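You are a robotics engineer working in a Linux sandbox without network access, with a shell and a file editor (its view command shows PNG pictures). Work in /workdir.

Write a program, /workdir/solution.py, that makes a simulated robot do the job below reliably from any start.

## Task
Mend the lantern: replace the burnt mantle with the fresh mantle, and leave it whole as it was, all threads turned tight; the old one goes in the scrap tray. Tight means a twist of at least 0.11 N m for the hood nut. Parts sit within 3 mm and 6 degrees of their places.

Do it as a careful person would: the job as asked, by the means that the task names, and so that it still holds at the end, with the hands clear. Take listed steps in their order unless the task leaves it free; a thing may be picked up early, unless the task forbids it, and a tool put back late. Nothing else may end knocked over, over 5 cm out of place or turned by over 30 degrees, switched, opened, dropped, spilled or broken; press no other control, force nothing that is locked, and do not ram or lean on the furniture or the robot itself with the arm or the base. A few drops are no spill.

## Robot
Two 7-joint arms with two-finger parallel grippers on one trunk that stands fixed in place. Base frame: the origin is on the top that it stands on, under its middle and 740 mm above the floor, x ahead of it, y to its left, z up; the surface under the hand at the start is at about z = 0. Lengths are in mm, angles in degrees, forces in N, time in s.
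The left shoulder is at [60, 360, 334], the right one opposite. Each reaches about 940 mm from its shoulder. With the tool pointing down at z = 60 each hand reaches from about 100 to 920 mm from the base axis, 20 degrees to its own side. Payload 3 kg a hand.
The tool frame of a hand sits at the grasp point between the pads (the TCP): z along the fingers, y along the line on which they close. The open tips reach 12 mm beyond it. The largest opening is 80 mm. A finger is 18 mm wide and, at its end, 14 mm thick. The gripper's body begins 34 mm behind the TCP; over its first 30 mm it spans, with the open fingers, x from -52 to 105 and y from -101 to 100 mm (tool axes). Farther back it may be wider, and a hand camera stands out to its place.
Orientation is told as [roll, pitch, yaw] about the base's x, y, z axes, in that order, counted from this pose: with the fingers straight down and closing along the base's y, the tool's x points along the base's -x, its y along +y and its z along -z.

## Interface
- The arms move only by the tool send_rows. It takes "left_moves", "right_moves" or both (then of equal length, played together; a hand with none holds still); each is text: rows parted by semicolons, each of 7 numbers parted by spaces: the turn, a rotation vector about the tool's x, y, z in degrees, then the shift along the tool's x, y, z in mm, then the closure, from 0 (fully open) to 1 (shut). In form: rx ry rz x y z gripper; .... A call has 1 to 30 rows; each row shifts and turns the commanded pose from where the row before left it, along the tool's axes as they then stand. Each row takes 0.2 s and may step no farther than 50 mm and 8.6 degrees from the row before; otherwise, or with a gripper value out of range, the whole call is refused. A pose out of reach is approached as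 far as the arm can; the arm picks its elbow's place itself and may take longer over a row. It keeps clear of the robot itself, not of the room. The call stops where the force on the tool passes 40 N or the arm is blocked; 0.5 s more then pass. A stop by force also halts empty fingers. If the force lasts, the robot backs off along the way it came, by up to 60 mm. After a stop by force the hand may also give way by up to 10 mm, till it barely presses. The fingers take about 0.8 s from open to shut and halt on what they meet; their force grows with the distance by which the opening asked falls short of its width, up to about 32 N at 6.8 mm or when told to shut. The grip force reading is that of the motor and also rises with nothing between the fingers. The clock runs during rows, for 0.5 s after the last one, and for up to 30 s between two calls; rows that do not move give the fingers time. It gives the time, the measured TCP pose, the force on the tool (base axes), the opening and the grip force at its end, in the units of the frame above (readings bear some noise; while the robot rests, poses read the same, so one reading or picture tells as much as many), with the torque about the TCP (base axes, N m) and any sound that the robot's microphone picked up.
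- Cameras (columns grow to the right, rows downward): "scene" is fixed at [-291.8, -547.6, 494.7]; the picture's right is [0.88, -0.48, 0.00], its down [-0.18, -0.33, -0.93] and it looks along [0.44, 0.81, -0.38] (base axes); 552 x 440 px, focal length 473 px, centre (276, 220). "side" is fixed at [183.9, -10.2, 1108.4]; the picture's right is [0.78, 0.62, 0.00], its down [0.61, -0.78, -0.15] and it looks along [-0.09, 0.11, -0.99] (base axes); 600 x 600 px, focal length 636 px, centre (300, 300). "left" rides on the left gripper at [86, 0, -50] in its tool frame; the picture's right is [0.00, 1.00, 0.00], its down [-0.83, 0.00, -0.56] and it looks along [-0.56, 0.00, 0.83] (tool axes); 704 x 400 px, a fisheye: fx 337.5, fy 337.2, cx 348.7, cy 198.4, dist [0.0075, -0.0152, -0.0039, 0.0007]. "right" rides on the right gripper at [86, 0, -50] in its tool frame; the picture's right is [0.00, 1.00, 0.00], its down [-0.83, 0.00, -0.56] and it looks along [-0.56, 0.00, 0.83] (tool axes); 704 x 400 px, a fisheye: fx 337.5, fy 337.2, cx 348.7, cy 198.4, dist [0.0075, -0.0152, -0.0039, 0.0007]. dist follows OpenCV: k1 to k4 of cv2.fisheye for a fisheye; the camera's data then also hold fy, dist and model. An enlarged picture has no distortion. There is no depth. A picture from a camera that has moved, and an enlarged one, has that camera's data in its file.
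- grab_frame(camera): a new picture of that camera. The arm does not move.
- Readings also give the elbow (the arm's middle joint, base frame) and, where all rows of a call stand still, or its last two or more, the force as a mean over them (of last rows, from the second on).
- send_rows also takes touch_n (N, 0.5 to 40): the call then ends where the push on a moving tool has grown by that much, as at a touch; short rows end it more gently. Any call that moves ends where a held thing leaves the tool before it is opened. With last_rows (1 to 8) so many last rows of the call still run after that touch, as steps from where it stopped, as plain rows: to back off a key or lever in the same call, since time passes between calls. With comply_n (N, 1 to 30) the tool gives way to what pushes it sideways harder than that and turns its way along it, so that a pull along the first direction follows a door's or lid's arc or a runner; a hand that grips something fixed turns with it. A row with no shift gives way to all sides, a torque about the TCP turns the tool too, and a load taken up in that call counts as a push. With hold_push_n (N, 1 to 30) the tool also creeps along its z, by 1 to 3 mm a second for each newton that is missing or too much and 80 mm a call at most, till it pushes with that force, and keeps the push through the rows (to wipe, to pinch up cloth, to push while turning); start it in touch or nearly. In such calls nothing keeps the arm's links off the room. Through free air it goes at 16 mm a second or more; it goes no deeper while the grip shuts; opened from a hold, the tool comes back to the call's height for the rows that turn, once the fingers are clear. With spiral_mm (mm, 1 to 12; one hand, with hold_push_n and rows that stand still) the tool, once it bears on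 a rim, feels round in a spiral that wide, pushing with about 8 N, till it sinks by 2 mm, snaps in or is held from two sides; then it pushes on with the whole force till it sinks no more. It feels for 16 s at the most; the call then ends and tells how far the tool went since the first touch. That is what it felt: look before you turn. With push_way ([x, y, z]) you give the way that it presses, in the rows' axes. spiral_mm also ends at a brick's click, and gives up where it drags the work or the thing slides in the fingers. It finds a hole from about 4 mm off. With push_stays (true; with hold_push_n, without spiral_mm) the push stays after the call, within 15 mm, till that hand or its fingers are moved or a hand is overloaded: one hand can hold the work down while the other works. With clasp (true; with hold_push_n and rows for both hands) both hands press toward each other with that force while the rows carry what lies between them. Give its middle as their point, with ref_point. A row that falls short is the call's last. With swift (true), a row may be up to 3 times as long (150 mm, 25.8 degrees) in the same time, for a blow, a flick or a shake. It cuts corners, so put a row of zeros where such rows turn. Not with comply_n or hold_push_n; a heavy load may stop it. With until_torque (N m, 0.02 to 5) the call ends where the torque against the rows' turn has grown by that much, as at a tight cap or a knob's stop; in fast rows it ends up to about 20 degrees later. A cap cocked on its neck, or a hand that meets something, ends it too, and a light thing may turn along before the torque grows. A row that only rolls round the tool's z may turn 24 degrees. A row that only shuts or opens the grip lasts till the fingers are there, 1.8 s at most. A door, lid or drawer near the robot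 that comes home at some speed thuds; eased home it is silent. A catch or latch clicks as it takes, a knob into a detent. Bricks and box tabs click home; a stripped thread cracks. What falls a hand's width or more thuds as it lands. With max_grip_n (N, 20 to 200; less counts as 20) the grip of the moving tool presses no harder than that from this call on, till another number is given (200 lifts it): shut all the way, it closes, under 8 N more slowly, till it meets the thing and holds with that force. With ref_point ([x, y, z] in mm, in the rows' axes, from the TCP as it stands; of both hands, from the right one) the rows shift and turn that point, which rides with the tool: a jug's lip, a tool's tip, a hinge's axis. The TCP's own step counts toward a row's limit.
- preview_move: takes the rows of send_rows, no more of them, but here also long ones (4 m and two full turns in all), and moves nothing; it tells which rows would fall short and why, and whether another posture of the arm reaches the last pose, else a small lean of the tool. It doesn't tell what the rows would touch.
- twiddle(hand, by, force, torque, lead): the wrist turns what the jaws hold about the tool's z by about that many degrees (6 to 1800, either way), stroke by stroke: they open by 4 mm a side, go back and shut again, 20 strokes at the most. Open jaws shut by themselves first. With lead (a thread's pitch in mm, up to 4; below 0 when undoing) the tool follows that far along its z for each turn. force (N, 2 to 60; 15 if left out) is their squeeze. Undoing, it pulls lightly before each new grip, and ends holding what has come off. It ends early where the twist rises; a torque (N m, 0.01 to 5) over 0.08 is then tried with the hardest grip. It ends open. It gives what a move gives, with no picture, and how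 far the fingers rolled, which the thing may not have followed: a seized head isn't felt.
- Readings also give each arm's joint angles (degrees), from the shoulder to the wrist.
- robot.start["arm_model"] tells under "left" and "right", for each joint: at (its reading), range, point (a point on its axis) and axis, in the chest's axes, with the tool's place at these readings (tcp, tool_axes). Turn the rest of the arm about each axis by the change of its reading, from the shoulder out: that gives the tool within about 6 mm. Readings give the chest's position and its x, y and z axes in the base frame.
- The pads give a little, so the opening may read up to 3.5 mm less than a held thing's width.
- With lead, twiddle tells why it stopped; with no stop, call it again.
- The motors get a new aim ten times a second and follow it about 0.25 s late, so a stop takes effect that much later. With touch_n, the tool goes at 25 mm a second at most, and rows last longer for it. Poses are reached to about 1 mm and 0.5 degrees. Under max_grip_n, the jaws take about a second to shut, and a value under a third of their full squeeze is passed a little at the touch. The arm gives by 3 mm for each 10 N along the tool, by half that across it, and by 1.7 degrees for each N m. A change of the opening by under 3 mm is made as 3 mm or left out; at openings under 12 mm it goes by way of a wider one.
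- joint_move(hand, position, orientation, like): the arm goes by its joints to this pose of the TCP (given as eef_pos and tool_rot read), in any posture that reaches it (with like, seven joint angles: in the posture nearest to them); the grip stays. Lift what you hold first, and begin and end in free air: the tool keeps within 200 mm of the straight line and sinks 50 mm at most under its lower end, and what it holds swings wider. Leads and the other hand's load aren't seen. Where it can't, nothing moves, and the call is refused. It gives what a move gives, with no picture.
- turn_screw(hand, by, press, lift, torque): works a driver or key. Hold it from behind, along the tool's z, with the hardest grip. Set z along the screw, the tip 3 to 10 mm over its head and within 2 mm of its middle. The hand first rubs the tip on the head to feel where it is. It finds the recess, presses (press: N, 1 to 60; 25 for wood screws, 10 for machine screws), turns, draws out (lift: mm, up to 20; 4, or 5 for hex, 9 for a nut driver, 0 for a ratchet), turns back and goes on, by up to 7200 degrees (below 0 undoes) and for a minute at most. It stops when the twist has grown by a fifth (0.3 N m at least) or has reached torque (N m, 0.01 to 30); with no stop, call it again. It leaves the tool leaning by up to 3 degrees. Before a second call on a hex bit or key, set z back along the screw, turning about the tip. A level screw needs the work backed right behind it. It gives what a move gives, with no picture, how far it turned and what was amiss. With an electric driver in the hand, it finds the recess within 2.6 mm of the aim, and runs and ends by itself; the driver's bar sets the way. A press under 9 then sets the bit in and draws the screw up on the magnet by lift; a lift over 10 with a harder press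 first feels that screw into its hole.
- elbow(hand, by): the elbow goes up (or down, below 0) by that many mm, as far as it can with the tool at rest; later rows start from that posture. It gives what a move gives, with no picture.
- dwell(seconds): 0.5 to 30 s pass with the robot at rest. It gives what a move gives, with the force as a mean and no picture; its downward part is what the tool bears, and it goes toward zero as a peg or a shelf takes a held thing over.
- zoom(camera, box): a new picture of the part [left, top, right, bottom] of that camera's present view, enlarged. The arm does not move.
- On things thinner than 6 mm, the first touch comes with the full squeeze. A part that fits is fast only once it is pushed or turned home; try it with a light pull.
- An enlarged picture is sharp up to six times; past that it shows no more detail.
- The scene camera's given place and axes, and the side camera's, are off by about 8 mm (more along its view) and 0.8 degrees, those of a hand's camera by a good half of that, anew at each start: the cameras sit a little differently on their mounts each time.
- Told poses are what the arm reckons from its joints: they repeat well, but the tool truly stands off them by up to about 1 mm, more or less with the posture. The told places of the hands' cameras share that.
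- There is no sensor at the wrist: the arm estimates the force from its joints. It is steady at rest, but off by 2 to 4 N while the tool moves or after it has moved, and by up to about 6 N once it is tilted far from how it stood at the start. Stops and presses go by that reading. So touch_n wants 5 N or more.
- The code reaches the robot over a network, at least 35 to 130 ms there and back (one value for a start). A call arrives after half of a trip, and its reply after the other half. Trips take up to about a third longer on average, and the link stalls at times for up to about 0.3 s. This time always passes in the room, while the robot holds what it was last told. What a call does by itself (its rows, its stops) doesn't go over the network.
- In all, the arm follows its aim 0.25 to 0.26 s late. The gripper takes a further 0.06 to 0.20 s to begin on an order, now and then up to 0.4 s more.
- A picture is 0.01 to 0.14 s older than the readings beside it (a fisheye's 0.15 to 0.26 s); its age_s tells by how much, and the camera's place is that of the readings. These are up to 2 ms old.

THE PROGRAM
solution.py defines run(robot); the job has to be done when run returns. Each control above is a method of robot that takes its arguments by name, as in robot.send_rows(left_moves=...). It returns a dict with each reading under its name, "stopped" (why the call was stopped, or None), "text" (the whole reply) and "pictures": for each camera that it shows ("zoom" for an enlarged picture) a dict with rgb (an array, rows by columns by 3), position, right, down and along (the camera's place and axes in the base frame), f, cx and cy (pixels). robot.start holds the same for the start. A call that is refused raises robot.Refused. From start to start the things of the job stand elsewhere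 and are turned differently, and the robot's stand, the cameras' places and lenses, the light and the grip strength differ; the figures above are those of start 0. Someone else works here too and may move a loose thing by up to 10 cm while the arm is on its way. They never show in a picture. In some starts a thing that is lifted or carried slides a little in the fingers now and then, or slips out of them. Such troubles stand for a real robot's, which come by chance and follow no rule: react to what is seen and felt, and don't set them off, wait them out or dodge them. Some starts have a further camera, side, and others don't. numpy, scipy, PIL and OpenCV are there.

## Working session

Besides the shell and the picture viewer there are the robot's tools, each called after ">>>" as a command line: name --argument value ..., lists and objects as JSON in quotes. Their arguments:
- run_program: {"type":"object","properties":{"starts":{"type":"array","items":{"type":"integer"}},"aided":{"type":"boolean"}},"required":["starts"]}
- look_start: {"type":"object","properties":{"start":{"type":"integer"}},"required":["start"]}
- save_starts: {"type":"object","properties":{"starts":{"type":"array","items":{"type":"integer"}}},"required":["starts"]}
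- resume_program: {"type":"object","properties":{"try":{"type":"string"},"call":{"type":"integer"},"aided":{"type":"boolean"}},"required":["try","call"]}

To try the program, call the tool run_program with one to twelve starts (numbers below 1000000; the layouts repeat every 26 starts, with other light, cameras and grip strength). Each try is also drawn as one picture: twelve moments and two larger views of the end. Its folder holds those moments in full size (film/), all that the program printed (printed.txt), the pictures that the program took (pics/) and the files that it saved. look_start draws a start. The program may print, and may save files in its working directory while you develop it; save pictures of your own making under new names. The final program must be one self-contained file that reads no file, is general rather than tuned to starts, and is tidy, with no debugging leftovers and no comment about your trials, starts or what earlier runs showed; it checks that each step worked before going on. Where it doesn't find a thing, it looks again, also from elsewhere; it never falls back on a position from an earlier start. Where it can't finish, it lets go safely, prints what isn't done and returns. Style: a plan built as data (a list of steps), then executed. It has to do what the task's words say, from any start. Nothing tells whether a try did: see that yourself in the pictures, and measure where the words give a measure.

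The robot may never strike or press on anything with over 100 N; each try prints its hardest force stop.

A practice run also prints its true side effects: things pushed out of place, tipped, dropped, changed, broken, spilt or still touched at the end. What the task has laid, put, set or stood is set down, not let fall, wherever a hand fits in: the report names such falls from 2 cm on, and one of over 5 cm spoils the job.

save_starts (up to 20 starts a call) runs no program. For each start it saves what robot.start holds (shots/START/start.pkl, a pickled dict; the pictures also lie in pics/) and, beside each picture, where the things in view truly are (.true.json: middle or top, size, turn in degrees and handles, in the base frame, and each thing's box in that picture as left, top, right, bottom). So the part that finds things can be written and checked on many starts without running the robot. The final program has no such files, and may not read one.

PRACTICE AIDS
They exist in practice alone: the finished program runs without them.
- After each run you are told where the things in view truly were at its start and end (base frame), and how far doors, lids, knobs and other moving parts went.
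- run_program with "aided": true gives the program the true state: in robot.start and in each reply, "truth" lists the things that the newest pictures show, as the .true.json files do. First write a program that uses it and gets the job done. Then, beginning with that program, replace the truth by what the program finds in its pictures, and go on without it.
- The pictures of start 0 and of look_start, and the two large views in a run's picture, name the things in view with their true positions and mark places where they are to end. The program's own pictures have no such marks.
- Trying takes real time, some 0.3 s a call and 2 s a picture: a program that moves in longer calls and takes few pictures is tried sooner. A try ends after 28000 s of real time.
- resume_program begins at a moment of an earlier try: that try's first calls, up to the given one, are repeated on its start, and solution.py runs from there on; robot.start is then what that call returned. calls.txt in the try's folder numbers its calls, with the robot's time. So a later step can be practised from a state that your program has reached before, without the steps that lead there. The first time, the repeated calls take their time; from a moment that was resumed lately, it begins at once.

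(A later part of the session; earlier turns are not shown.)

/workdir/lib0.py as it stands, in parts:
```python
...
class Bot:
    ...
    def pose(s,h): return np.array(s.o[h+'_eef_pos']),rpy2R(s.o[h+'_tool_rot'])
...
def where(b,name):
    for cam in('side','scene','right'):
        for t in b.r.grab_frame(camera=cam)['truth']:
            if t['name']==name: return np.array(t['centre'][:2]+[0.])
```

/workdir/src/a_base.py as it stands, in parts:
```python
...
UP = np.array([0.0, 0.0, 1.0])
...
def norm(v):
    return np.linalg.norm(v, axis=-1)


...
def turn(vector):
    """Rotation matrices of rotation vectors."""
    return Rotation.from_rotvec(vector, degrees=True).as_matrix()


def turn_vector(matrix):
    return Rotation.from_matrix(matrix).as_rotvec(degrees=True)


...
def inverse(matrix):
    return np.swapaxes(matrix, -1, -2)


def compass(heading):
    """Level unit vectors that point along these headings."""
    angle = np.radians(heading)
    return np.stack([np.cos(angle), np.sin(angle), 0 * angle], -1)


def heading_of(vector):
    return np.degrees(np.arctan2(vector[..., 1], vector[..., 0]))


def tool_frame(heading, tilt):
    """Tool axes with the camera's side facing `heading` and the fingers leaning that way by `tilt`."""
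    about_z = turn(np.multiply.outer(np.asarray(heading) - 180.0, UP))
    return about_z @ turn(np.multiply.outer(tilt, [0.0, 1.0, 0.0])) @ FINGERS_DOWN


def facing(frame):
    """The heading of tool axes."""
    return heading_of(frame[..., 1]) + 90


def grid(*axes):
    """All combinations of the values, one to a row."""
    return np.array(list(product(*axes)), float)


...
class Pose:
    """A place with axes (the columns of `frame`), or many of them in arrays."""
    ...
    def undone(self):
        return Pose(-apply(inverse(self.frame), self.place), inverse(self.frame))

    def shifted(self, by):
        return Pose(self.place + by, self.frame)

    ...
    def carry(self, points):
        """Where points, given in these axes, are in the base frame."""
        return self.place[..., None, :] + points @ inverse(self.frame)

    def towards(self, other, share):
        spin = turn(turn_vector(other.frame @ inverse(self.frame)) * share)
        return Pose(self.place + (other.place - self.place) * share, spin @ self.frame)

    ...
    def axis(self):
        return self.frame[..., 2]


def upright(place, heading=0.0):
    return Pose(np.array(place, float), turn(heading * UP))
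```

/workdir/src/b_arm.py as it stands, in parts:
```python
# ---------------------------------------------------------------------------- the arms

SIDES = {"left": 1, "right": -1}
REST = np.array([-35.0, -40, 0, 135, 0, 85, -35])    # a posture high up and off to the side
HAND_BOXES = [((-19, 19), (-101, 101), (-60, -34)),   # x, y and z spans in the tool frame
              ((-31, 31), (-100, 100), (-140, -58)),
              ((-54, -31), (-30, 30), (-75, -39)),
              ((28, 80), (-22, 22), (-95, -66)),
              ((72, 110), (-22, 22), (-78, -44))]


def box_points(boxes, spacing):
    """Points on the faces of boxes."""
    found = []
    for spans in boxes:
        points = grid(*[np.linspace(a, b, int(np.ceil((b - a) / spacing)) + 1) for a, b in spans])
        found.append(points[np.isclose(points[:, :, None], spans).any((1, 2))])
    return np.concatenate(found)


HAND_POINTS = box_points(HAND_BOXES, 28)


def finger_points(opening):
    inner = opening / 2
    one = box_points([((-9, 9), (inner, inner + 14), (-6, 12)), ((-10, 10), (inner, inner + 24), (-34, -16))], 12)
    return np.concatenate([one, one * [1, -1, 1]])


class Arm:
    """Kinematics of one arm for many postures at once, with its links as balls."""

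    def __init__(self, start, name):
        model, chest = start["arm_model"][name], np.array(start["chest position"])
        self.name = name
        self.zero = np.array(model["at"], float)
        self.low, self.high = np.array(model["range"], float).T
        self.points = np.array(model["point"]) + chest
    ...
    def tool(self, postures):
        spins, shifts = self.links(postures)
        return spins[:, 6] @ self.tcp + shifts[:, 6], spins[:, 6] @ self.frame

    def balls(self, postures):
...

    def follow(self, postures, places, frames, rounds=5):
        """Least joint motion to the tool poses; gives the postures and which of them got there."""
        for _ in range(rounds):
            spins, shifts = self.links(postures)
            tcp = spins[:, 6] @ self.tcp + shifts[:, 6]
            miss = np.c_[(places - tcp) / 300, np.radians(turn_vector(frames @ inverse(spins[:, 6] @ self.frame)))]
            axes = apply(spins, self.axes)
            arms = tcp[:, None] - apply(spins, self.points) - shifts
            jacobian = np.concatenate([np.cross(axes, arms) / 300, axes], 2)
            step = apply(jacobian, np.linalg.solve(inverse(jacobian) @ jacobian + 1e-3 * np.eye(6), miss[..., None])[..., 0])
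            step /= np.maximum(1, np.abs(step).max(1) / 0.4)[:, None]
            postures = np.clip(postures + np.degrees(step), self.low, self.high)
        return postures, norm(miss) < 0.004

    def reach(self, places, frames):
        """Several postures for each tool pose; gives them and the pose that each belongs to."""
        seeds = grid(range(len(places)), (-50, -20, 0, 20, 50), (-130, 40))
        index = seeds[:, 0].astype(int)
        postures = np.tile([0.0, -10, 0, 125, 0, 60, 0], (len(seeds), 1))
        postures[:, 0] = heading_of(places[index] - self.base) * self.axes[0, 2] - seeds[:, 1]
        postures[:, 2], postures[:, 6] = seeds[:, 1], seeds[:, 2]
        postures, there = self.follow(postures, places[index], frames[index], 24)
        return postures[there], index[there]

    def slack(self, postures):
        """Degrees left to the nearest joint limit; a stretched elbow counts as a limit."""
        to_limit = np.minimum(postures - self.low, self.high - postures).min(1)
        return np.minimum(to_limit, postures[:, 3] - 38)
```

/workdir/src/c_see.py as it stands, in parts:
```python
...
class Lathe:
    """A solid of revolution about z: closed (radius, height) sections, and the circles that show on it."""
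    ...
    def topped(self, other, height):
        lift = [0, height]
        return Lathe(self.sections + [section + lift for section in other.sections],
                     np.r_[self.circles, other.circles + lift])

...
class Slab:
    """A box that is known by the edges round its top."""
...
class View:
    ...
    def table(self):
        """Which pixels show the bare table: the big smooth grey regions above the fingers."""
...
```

View /workdir/v/a.png

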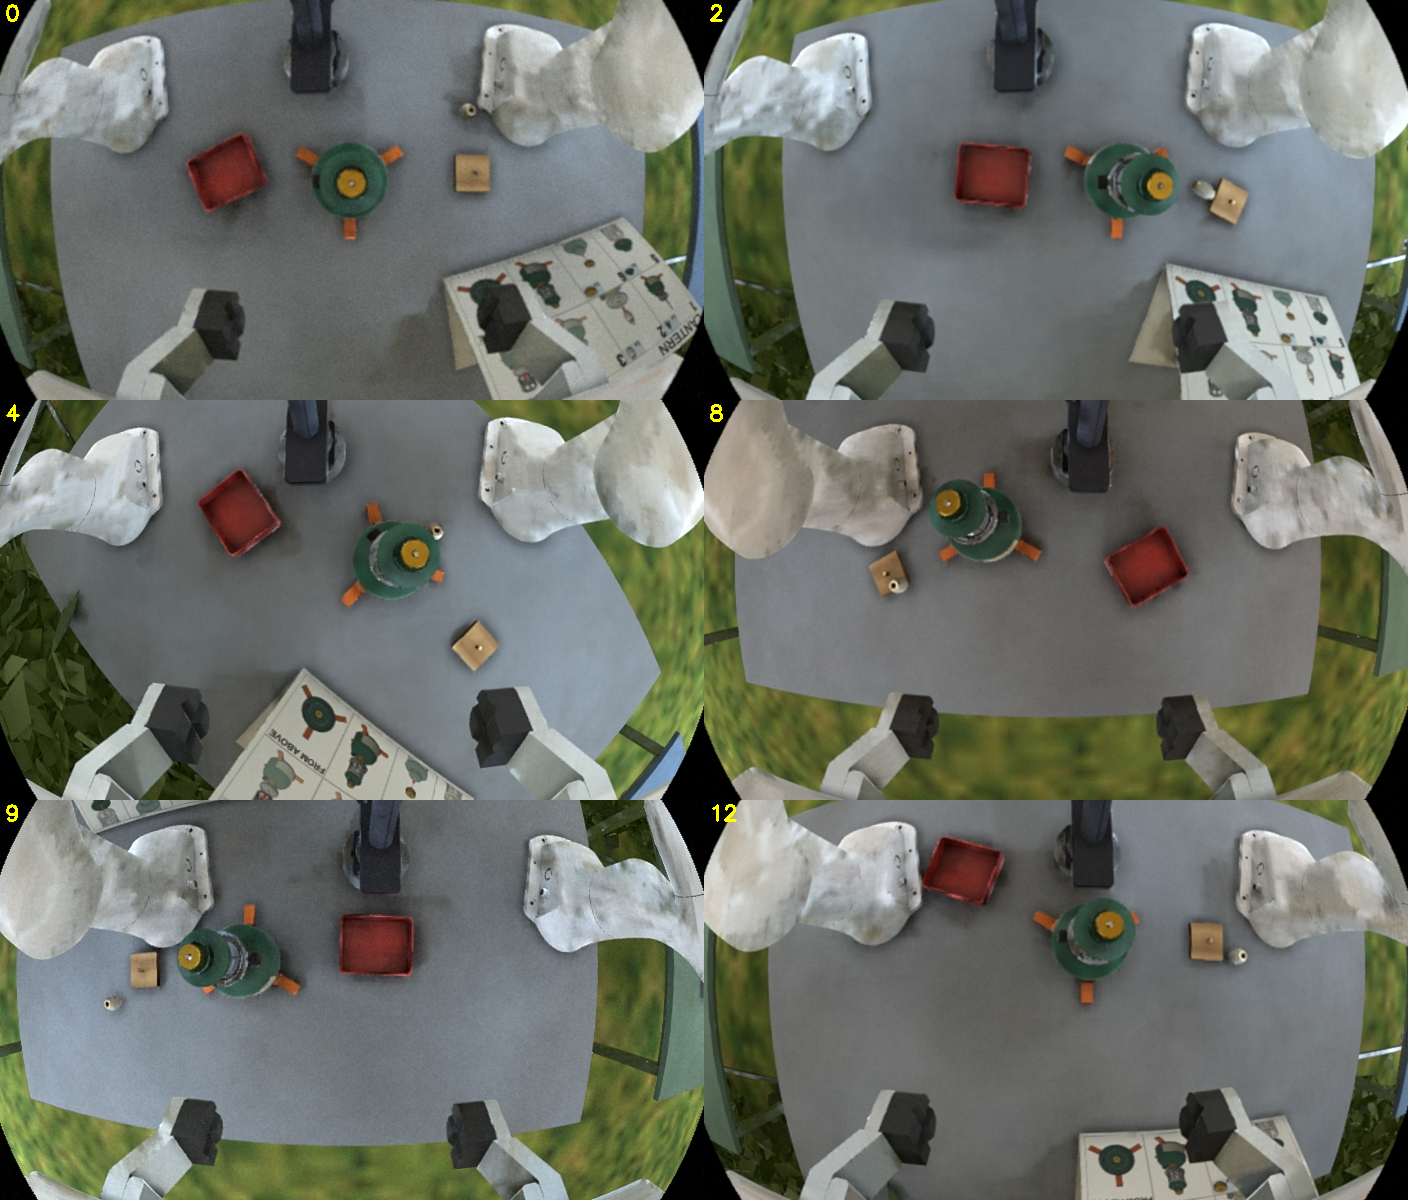

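View /workdir/v/b.png

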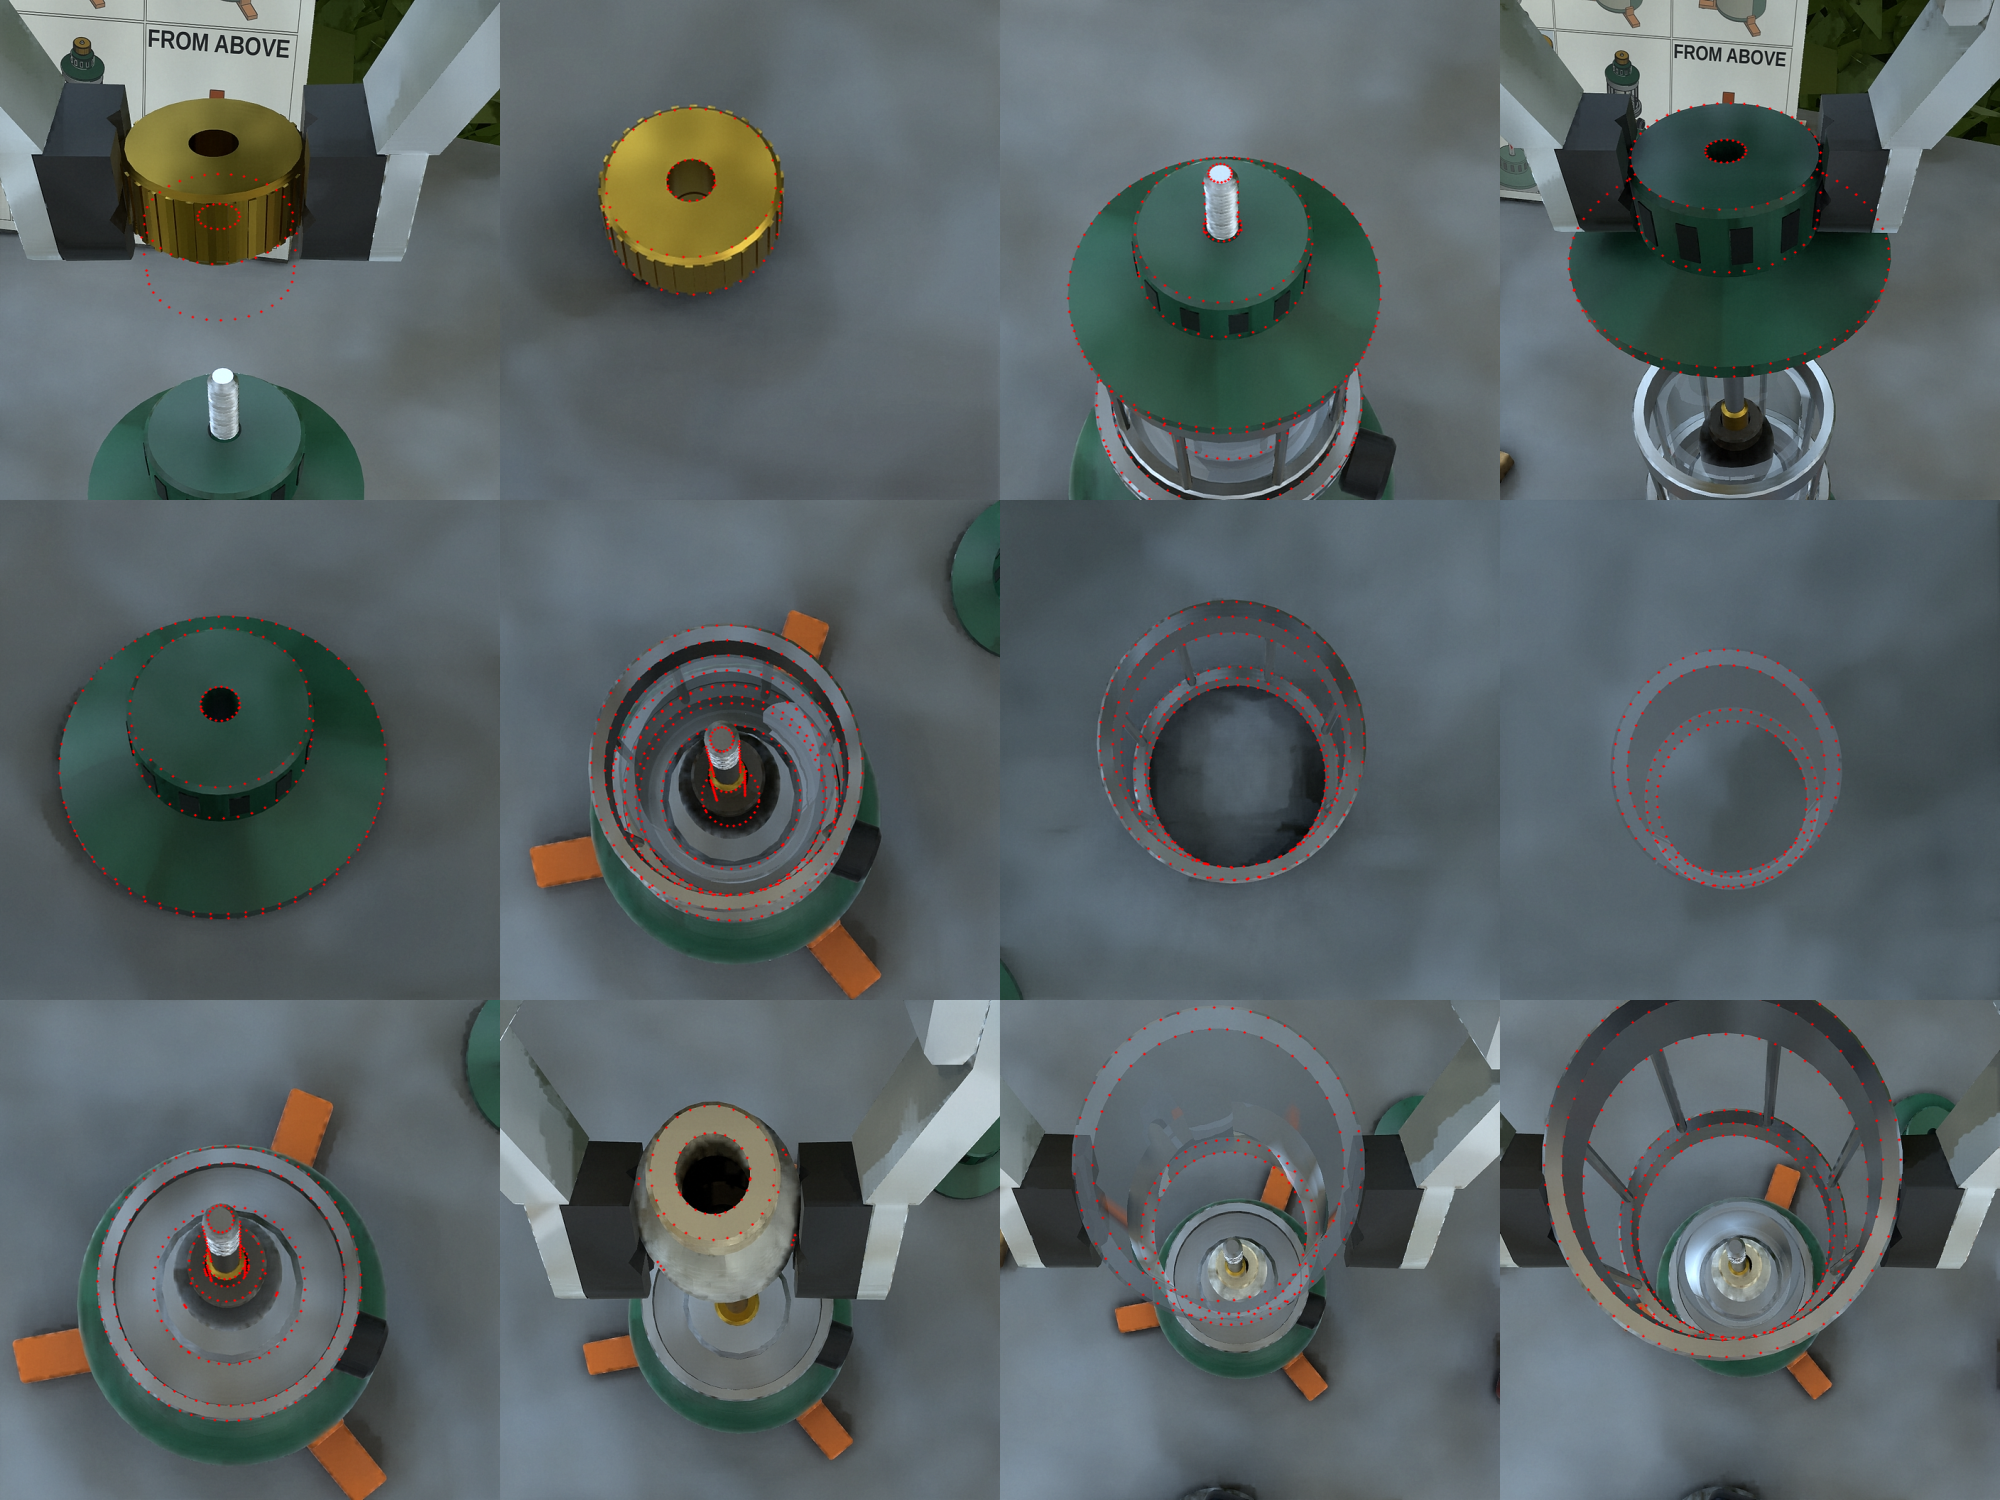

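```bash
cd /workdir; grep -h -i -B1 -A1 'twid' runs/00[5-9]_start1/printed.txt | cut -c1-420 | head -40; grep -n 'twiddle' runs/009_start1/calls.txt | head; sed -n '/def run/,$p' runs/017_start1/solution.py | head -60
```

```text
   TRUTH [('lantern hood', [190.0, 50.0, 198.0], -90.0, 0), ('hood nut', [190.0, 50.0, 216.0], -60.0, 0), ('lantern base', [209.0, 50.0, 113.0], -90.0, 0)]
twiddle        t=36.0 p=[190.1, 50.5, 224.4] r=[0.4, 0.0, -119.9] F=[1.2, 0.1, -0.7] M=[0.0, 0.11, 0.09] w=38.5 g=0.0 q=[60.7, -10.8, 12.0, 148.2, 2.8, 42.5, -169.7] None ['fingers rolled: -360.0', 'strokes: 3']
   TRUTH [('lantern hood', [190.0, 50.0, 198.0], -90.0, 0), ('hood nut', [190.0, 50.0, 217.0], -60.0, 0), ('lantern base', [209.0, 50.0, 113.0], -90.0, 0)]
twiddle        t=69.4 p=[189.9, 50.4, 224.8] r=[0.2, 0.0, -119.9] F=[0.9, 0.2, -1.6] M=[-0.37, 0.21, 0.2] w=38.5 g=0.1 q=[59.9, -10.9, 12.8, 148.2, 3.3, 42.5, -170.1] None ['fingers rolled: -360.0', 'strokes: 3']
   TRUTH [('lantern hood', [190.0, 50.0, 198.0], -90.0, 0), ('hood nut', [190.0, 50.0, 218.0], -60.0, 0), ('lantern base', [209.0, 50.0, 113.0], -90.0, 0)]
twiddle        t=103.0 p=[190.3, 50.8, 225.8] r=[0.1, 0.1, -119.9] F=[1.7, 0.3, -1.6] M=[-0.3, 0.35, 0.01] w=38.5 g=0.1 q=[59.4, -11.0, 13.3, 148.2, 3.5, 42.5, -170.2] None ['fingers rolled: -360.0', 'strokes: 3']
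   TRUTH [('lantern hood', [190.0, 50.0, 198.0], -90.0, 0), ('hood nut', [190.0, 50.0, 219.0], -60.0, 0), ('lantern base', [209.0, 50.0, 113.0], -90.0, 0)]
twiddle        t=136.6 p=[190.0, 50.2, 226.1] r=[-0.2, 0.4, -120.0] F=[0.1, -0.2, -0.5] M=[-0.17, 0.17, 0.04] w=38.5 g=0.1 q=[59.6, -11.3, 13.0, 148.5, 4.0, 42.2, -170.6] None ['fingers rolled: -360.0', 'strokes: 3']
   TRUTH [('lantern hood', [190.0, 50.0, 198.0], -90.0, 0), ('hood nut', [190.0, 50.0, 220.0], -60.0, 0), ('lantern base', [209.0, 50.0, 113.0], -90.0, 0)]
--
['stopped', 'text', 'time', 'left_eef_pos', 'left_tool_rot', 'left_force', 'left_mean force', 'left_moment', 'left_grip_width', 'left_finger_force', 'left_joint angles', 'left_elbow', 'right_eef_pos', 'right_tool_rot', 'right_force', 'right_mean force', 'right_moment', 'right_grip_width', 'right_finger_force', 'right_joint angles', 'right_elbow', 'chest position', 'chest axes', 'fingers rolled', 'strokes', 'truth', '
twiddle        t=194.5 p=[189.7, 50.4, 232.5] r=[-0.6, 0.3, -100.0] F=[0.8, 1.2, 0.1] M=[-0.42, 0.05, 0.17] w=24.4 g=19.5 q=[61.4, -11.9, 11.0, 148.0, 4.2, 43.6, -190.8] it has come off its thread and is still held ['fingers rolled: -740.0', 'strokes: 5', 'stopped: it has come off its thread and is still held']
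   TRUTH [('lantern hood', [190.0, 50.0, 198.0], -90.0, 0), ('hood nut', [190.0, 50.0, 227.0], -40.0, 0), ('lantern base', [209.0, 50.0, 113.0], -90.0, 0)]
16:16 36.0 s twiddle
18:18 69.4 s twiddle
20:20 103.0 s twiddle
22:22 136.6 s twiddle
23:23 194.5 s twiddle
def run(robot):
    b=Bot(robot); h='right'
    L=np.array([190,50,0.]); Z=np.array([0,0,1.])
    def M(): return b.o[h+'_moment']
    def note(t): print(t,'t',b.o['time'],'p',b.o[h+'_eef_pos'],'yaw',b.o[h+'_tool_rot'][2],'q7',b.q(h)[6],'F',b.o[h+'_force'],'w',b.o[h+'_grip_width'],b.o[h+'_finger_force'],[l[:110] for l in b.o['text'].split('\n') if 'heard' in l or 'stopped' in l])
    def back():
        b.grip[h]=0.5; b.send(h,[[0,0,0,0,0,0,0.5]])
        n=int((b.q(h)[6]+190)//20); b.send(h,[[0,0,-20,0,0,0,0.5]]*max(n,1)); b.line(h,L+Z*227,step=5); b.jaw(h,0,max_grip_n=200)
    back()
    b.send(h,[[0,0,20,0,0,0,1]]*9); note('spin'); tr(b,names=['nut','base'])
    for rep in range(2):
      back()
      for k in range(11):
        m=[]
        for i in range(8):
            b.send(h,[[0,0,1.5,0,0,0,1]]*2,hold_push_n=12); m.append(M()[2])
            if 'heard' in b.o['text']: note('HEARD')
        note('turn'); print('   MZ %.3f'%np.mean(m),m); tr(b,names=['nut','base'])
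    b.send(h,[[0,0,0,0,0,0,0.5]]); tr(b,names=['nut','base'])
```

```bash
cd /workdir; python3 - <<'E'
import re
a=open('src/b_arm.py').read()
head=a[:a.index('class Arm:')]
new='''

# ---------------------------------------------------------------------------- the arms

HAND_BOXES = np.array([((-19, 19), (-101, 101), (-60, -34)),    # x, y and z spans in the tool frame
                       ((-31, 31), (-100, 100), (-140, -58)),
                       ((-54, -31), (-30, 30), (-75, -39)),
                       ((28, 80), (-22, 22), (-95, -66)),
                       ((72, 110), (-22, 22), (-78, -44))])
FINGER_BOXES = [((-9, 9), (0, 14), (-6, 12)), ((-10, 10), (0, 24), (-34, -16))]


def box_points(boxes, spacing):
    """Points on the faces of boxes."""
    found = []
    for spans in boxes:
        points = grid(*[np.linspace(a, b, int(np.ceil((b - a) / spacing)) + 1) for a, b in spans])
        found.append(points[np.isclose(points[:, :, None], spans).any((1, 2))])
    return np.concatenate(found)


HAND_POINTS = box_points(HAND_BOXES, 21)
FINGER_POINTS = box_points(FINGER_BOXES, 10)


def finger_points(openings):
    one = FINGER_POINTS + np.multiply.outer(openings, [[0, 0.5, 0]])
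    return np.concatenate([one, one * [1, -1, 1]], -2)


'''
a=new+a[a.index('class Arm:'):]
a=a.replace('''        return spins[:, 6] @ self.tcp + shifts[:, 6], spins[:, 6] @ self.frame
''','''        return Pose(spins[:, 6] @ self.tcp + shifts[:, 6], spins[:, 6] @ self.frame)
''')
a=a.replace('def follow(self, postures, places, frames, rounds=5):','def follow(self, postures, tools, rounds=5):')
a=a.replace('''np.c_[(places - tcp) / 300, np.radians(turn_vector(frames @ inverse(spins[:, 6] @ self.frame)))]''','''np.c_[(tools.place - tcp) / 300,
                         np.radians(turn_vector(tools.frame @ inverse(spins[:, 6] @ self.frame)))]''')
a=a.replace('def reach(self, places, frames):','def reach(self, tools):').replace('range(len(places))','range(len(tools.place))').replace('heading_of(places[index]','heading_of(tools.place[index]').replace('self.follow(postures, places[index], frames[index], 24)','self.follow(postures, tools[index], 24)')
a+='''
    def rest(self, work):
        """A tall posture that faces the place of the work."""
        return np.array([heading_of(work - self.base) * self.axes[0, 2], -18, 0, 45, 0, 70, -45])

    def own_gap(self, postures):
        """The least room between the arm's shoulder end and its forearm or hand."""
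        balls, inner, outer = self.balls(postures), self.ball_link < 3, self.ball_link > 3
        apart = norm(balls[:, inner, None] - balls[:, None, outer][:, :, 2:]) - self.ball_size[outer][2:]
        local = self.tool(postures).undone().carry(balls[:, inner])[:, :, None]
        to_hand = norm(local - np.clip(local, HAND_BOXES[..., 0], HAND_BOXES[..., 1]))
        return (np.minimum(apart.min(2), to_hand.min(2)) - self.ball_size[inner]).min(1)
'''
open('src/b_arm.py','w').write(a)
E
cat > src/d_things.py <<'E'


# ---------------------------------------------------------------------------- the things

@dataclass(eq=False)
class Thing:
    name: str
    shape: object
    tint: tuple = None        # redness and blueness against the table, if it has a colour
    seat: float = 0.0         # height of a part's foot on the lantern
    grip: float = 0.0         # height above its foot at which it is held
    width: float = 0.0        # its width there
    tilts: tuple = ()         # leans of the hand that keep it clear of the lantern's rod
    two_ended: bool = False


MANTLE_SHAPE = Lathe([[(4.75, 0), (8.5, 0), (8.5, 5.5), (10.8, 8), (12.2, 14), (12.2, 24), (10.8, 30), (8.5, 32.5),
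                       (8.5, 38), (4.75, 38)]], [(4.75, 0), (7.8, 0), (7.8, 38), (4.75, 38)])
NUT = Thing("hood nut",
            Lathe([[(3.2, 0), (8, 0), (8, 4), (12.1, 4), (12.1, 13.3), (11.4, 14), (3.2, 14)]],
                  [(12.1, 4), (11.4, 14), (3.2, 14)]),
            (0.3, -1.0), seat=209, grip=12, width=24.5, tilts=(0,))
HOOD = Thing("hood",
             Lathe([[(3.5, 0), (32, 0), (32, 2.5), (17, 10), (17, 21.3), (16.3, 22), (3.5, 22)]],
                   [(32, 0), (32, 2.5), (17, 10), (16.3, 22), (3.5, 22)]),
             (-0.3, -0.15), seat=187, grip=18.5, width=33.5, tilts=(0,))
GUARD = Thing("guard",
              Lathe([[(27, 0), (30, 0), (30, 8), (27, 8)], [(27, 47), (30, 47), (30, 58), (27, 58)]],
                    [(27, 0), (30, 0), (30, 8), (27, 8), (27, 47), (30, 47), (30, 58), (27, 58)]),
              seat=129, grip=51, width=59.5, tilts=(40,))
GLOBE = Thing("globe", Lathe([], [(21, 0), (24, 0), (21, 55), (24, 55)]),
              seat=129, grip=46, width=47.5, tilts=(42,), two_ended=True)
BURNT = Thing("burnt mantle", MANTLE_SHAPE, seat=140, grip=21, width=24, tilts=(35,), two_ended=True)
FRESH = Thing("fresh mantle", MANTLE_SHAPE, (0.07, -0.13), seat=140, grip=21, width=24, tilts=(35, 45, 66),
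              two_ended=True)
LANTERN = Thing("lantern",
                Lathe([[(0, 8), (55, 8), (55, 65), (45, 85), (15, 100), (12, 124), (34.5, 124), (34.5, 134), (30.5, 134),
                        (30.5, 129), (19.7, 129), (19.7, 136), (8, 136), (8, 140), (4, 140), (4, 184), (3, 184), (3, 224),
                        (2, 225), (0, 225)]],
                      [(34.5, 134), (30.5, 134), (19.7, 136), (8, 140), (4, 184), (2, 225)]))
TRAY = Thing("scrap tray", Slab(110, 90, 30), (0.8, -0.13))
BLOCK = Thing("mantle block", Slab(60, 60, 12), (0.23, -0.36))
TRAY_FLOOR = 4.0
ABOVE_ROD = 240.0             # a part's foot passes over the lantern at this height
E
cat > src/e_world.py <<'E'


# ---------------------------------------------------------------------------- what is where

CELL = 5
MAP_AXES = np.arange(-250, 751, CELL), np.arange(-750, 751, CELL)
MAP_CELLS = np.stack(np.meshgrid(*MAP_AXES, [0.0], indexing="ij"), -1)[:, :, 0]
ROOMY = 60.0                  # gaps are not measured beyond this


def on_map(layer, points):
    cells = np.round((points[..., :2] - MAP_CELLS[0, 0, :2]) / CELL).astype(int)
    return layer[tuple(np.moveaxis(np.clip(cells, 0, np.array(layer.shape) - 1), -1, 0))]


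def gap_from(aside, above):
    return np.hypot(np.maximum(aside, 0), np.maximum(above, 0)) + np.minimum(np.maximum(aside, above), 0)


@dataclass
class Solid:
    """A post that stands on `pose`, drawn out by `half` along x and y and grown all round by `skin`."""
    pose: Pose
    radius: float = 0.0
    height: float = 0.0
    half: tuple = (0, 0)
    skin: float = 0.0

    def gaps(self, points):
        local = self.pose.local(points)
        aside = norm(np.maximum(np.abs(local[..., :2]) - self.half, 0)) - self.radius
        return gap_from(aside, np.abs(local[..., 2] - self.height / 2) - self.height / 2) - self.skin


class Uncharted:
    """Large patches not seen to be bare table; something as tall as the leaflet may stand there."""

    def __init__(self, patches):
        self.aside = ndimage.distance_transform_edt(~patches) * CELL

    def gaps(self, points):
        return gap_from(on_map(self.aside, points), points[..., 2] - 275)


def least_gap(solids, points, sizes=0.0):
    """For each set of points, or balls of these sizes, the least room to the table and the solids."""
    middle = points.mean(1)
    extent = (norm(points - middle[:, None]) + sizes).max(1)
    least = np.minimum(ROOMY, (points[..., 2] - sizes).min(1))
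    for solid in solids:
        near = solid.gaps(middle) - extent < least
        if near.any():
            least[near] = np.minimum(least[near], (solid.gaps(points[near]) - sizes).min(1))
    return least


def solids_of(thing, pose):
    if thing is LANTERN:
        return [Solid(pose, radius, height) for radius, height in ((99, 10), (56, 85), (50, 124), (35, 134), (4, 225))]
    if thing is TRAY:
        walls = [((x * 52, 0, 0), (0, 42)) for x in (-1, 1)] + [((0, y * 42, 0), (52, 0)) for y in (-1, 1)]
        return [Solid(pose @ upright(place), 3, 30, half) for place, half in walls]
    if thing is BLOCK:
        return [Solid(pose, 1, 12, (29, 29)), Solid(pose, 5, 27)]
    if thing is HOOD:
        return [Solid(pose, 32, 6), Solid(pose, 17, 22)]
    return [Solid(pose, thing.shape.radius, thing.shape.height)]


class World:
    """What has been seen: the poses of the things, the parts on the lantern, and the bare table."""

    def __init__(self, arms):
        self.poses = {}
        self.stack = [BURNT, GLOBE, GUARD, HOOD, NUT]
        self.bare = np.zeros(MAP_CELLS.shape[:2], bool)
        self.uncharted = Uncharted(~self.bare)
        self.stand = [Solid(upright((0, 0, 0)), 54, 100), Solid(upright((-18, 0, 0)), 5, 128, (90, 27)),
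                      Solid(Pose(np.array([0.0, 0, 100]), turn([0, -7.5, 0])), 24, 850)]
        for arm in arms:
            self.stand += [Solid(upright(arm.base + [-67, 0, 0]), 25, 20, (63, 68)),
                           Solid(upright(arm.base + [-45, 0, 0]), 74, 140, (46, 0)), Solid(upright(arm.base), 62, 334)]

    def seat(self, part):
        return self.poses[LANTERN] @ upright(part.seat * UP)

    def pose_of(self, part):
        return self.seat(part) if part in self.stack else self.poses[part]

    def lantern_shape(self):
        shape = LANTERN.shape
        for part in self.stack:
            shape = shape.topped(part.shape, part.seat)
        return shape

    def solids(self, without=None):
        """All that stands on the table, but for one thing."""
        known = list(self.poses) + (self.stack if LANTERN in self.poses else [])
        return self.stand + [solid for thing in known if thing is not without
                             for solid in solids_of(thing, self.pose_of(thing))]

    def footprint_gaps(self, points, without=None):
        return np.min([solid.gaps(points + 5 * UP) for solid in self.solids(without)], 0)

    def chart(self, views):
        """Notes where these views show bare table."""
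        self.bare[:] = False
        for view in views:
            self.bare |= view.shows_bare(MAP_CELLS)
        unexplained = ~self.bare & (self.footprint_gaps(MAP_CELLS) > 25)
        cores = ndimage.distance_transform_edt(unexplained) * CELL > 65
        self.uncharted = Uncharted(unexplained & (ndimage.distance_transform_edt(~cores) * CELL < 95))

    def free_spots(self, part):
        """Places on the table with room for a part and for the fingers."""
        spots = MAP_CELLS[::6, ::6].reshape(-1, 3)
        room = np.minimum(self.footprint_gaps(spots, part) - 30, self.uncharted.gaps(spots) - 50)
        room = np.minimum(room, on_map(ndimage.distance_transform_edt(self.bare) * CELL, spots))
        return spots[room > part.shape.radius + 20]
E
cat > src/f_route.py <<'E'


# ---------------------------------------------------------------------------- choosing the moves

STROKE = 120                  # the nut is turned in strokes of this angle
PAD_DEPTH = 4.0               # a part is held this far beyond the TCP
LOOK_BACK = 65.0              # the hand stands back by this much to look before it acts
ANY_TILT = (0, 15, 30, 45, 66, 90)


def on_lantern(pose):
    return pose.place[..., 2] > 100


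def rolled(tool, angle):
    return Pose(tool.place, tool.frame @ turn(angle * UP))


def steps_between(start, end, stride, swing):
    """Poses from `start` on to `end`, no farther apart than `stride` and `swing`."""
    angle = norm(turn_vector(end.frame @ inverse(start.frame)))
    count = int(np.ceil(max(np.max(norm(end.place - start.place)) / stride, np.max(angle) / swing, 1)))
    return [start.towards(end, (step + 1) / count) for step in range(count)]


@dataclass
class Route:
    """A way to carry a part, or many of them in arrays. `hold` is the tool's pose in the part's axes."""
    posture: np.ndarray
    source: Pose
    hold: Pose
    opening: np.ndarray
    goal: Pose
    lift: np.ndarray
    cost: np.ndarray

    def __getitem__(self, index):
        return Route(*(field[index] for field in vars(self).values()))

    def over(self, pose):
        rise = np.where(on_lantern(pose), ABOVE_ROD - pose.place[..., 2], self.lift)
        return (pose @ self.hold).shifted(np.multiply.outer(rise, UP))

    def facing_goal(self):
        over = self.over(self.goal)
        return over.shifted(-LOOK_BACK * compass(facing(over.frame)))

    def back_from(self, pose):
        return pose @ self.hold @ upright(-LOOK_BACK * UP)


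class Planner:
    """Tries moves of one arm against the world, with the other arm as it stands in `other_posture`."""

    def __init__(self, world, arm, other, other_posture, part=None):
        self.world, self.arm, self.part = world, arm, part
        balls = zip(other.balls(other_posture[None])[0], other.ball_size)
        hand = other.tool(other_posture[None])[0] @ upright(-140 * UP)
        self.solids = world.solids(part) + [world.uncharted, Solid(hand, 112, 152)]
        self.solids += [Solid(upright(centre), skin=size) for centre, size in balls]

    def strain(self, postures, openings, loads=None):
        """How tight the postures are; 1 or more means too tight. `loads` are carried parts' poses."""
        arm, tools = self.arm, self.arm.tool(postures)
        outer = arm.ball_link > 2
        needs = [(5, arm.slack(postures)), (10, arm.own_gap(postures)),
                 (10, least_gap(self.solids, arm.balls(postures)[:, outer], arm.ball_size[outer])),
                 (4, least_gap(self.solids, tools.carry(HAND_POINTS))),
                 (1.5, least_gap(self.solids, tools.carry(finger_points(openings))))]
        if loads is not None:
            rim = self.part.shape.radius * compass(np.arange(0, 360, 30))
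            needs.append((8, least_gap(self.solids, loads.carry(np.r_[rim, rim + self.part.shape.height * UP]))))
        return norm(np.stack([need / np.maximum(room, 0.1) for need, room in needs], -1))

    def trace(self, routes, legs, loaded=False):
        """Follows each route's arm through the poses; gives the last postures and the worst strain."""
        postures, worst = routes.posture.copy(), np.zeros(len(routes.cost))
        start = self.arm.tool(postures)
        for end in legs:
            for tools in steps_between(start, end, 45, 20):
                live = np.flatnonzero(worst < 1)
                if len(live):
                    postures[live], there = self.arm.follow(postures[live], tools[live], 4)
                    loads = tools[live] @ routes.hold[live].undone() if loaded else None
                    strain = np.where(there, self.strain(postures[live], routes.opening[live], loads), 1)
                    worst[live] = np.maximum(worst[live], strain)
            start = end
        return postures, worst

    def sift(self, routes, legs, loaded=False, go_on=True):
        """The routes that get through the poses, with their strain added to the cost."""
        if not len(routes.cost):
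            return routes
        postures, strain = self.trace(routes, legs(routes), loaded)
        return replace(routes, posture=postures if go_on else routes.posture, cost=routes.cost + strain ** 2)[strain < 1]

    def strokes(self, routes, end):
        """Sifts the routes for the room to turn the nut at one of their ends."""
        if self.part is not NUT or not on_lantern(end(routes)).any():
            return routes
        return self.sift(routes, lambda r: [rolled(end(r) @ r.hold, s * STROKE / 2) for s in (-1, 0, 1)], go_on=False)

    def grasps(self, sources, tilts):
        """Ways to take the part where it is, as routes that lead nowhere yet."""
        part = self.part
        which, headings, tilts, spare = grid(range(len(sources.place)), range(0, 360, 15), tilts, (16, 7)).T
        frames = tool_frame(headings, tilts)
        holds = Pose(part.grip * UP - PAD_DEPTH * frames[..., 2], frames)
        sources = sources[which.astype(int)]
        tools = sources @ holds
        short = np.maximum(0, 2.5 - tools.carry(finger_points(spare))[..., 2].min(1))
        holds = holds.shifted(-np.minimum(short, 4)[:, None] * holds.axis)
        tools = sources @ holds
        keep = np.flatnonzero((np.abs(tools.frame[:, 2, 1]) < 0.1) & (tools.axis[:, 2] < -0.3))
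        keep = keep[least_gap(self.solids, tools[keep].carry(HAND_POINTS)) > 4] if len(keep) else keep
        postures, index = self.arm.reach(tools[keep]) if len(keep) else (np.zeros((0, 7)), keep)
        index = keep[index]
        cost = 0.25 * (spare[index] < 10) + 0.1 * (postures[:, 2] / 60) ** 2
        routes = Route(postures, sources[index], holds[index], part.width + spare[index], sources[index], 0 * cost, cost)
        routes = self.sift(routes, lambda r: [r.source @ r.hold], go_on=False)
        routes = self.sift(routes, lambda r: [r.back_from(r.source)], go_on=False)
        return self.strokes(routes, lambda r: r.source)

    def carries(self, grasps, goals, goal_costs, random):
        """Routes from the grasps to any of the goals, best first, with the postures at the grasp."""
        pairs = grid(range(len(grasps.cost)), range(len(goal_costs))).astype(int).reshape(-1, 2)
        routes = replace(grasps[pairs[:, 0]], goal=goals[pairs[:, 1]])
        start, end = routes.source @ routes.hold, routes.goal @ routes.hold
        swing = norm(turn_vector(end.frame @ inverse(start.frame))) if len(pairs) else 0
        routes.cost = routes.cost + goal_costs[pairs[:, 1]] + 0.3 * (swing / 120) ** 2
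        routes = best_of(routes[(end.axis[:, 2] < -0.3) & (swing < 160)], 700, 0.5, random)
        if not len(routes.cost):
            return routes
        postures = routes.posture
        for tools in steps_between(routes.source @ routes.hold, routes.goal @ routes.hold, 150, 40):
            postures, there = self.arm.follow(postures, tools, 4)
        strain = np.where(there, self.strain(postures, routes.opening), 1)
        routes = best_of(replace(routes, cost=routes.cost + strain ** 2)[strain < 1], 50, 0.1, random)
        lifts = np.tile([70.0, 150, 245], len(routes.cost))
        routes = replace(routes[np.arange(len(lifts)) // 3], lift=lifts)
        first = routes.posture
        routes.posture = np.c_[first]
        return routes
E
```

```text
(no output)
```

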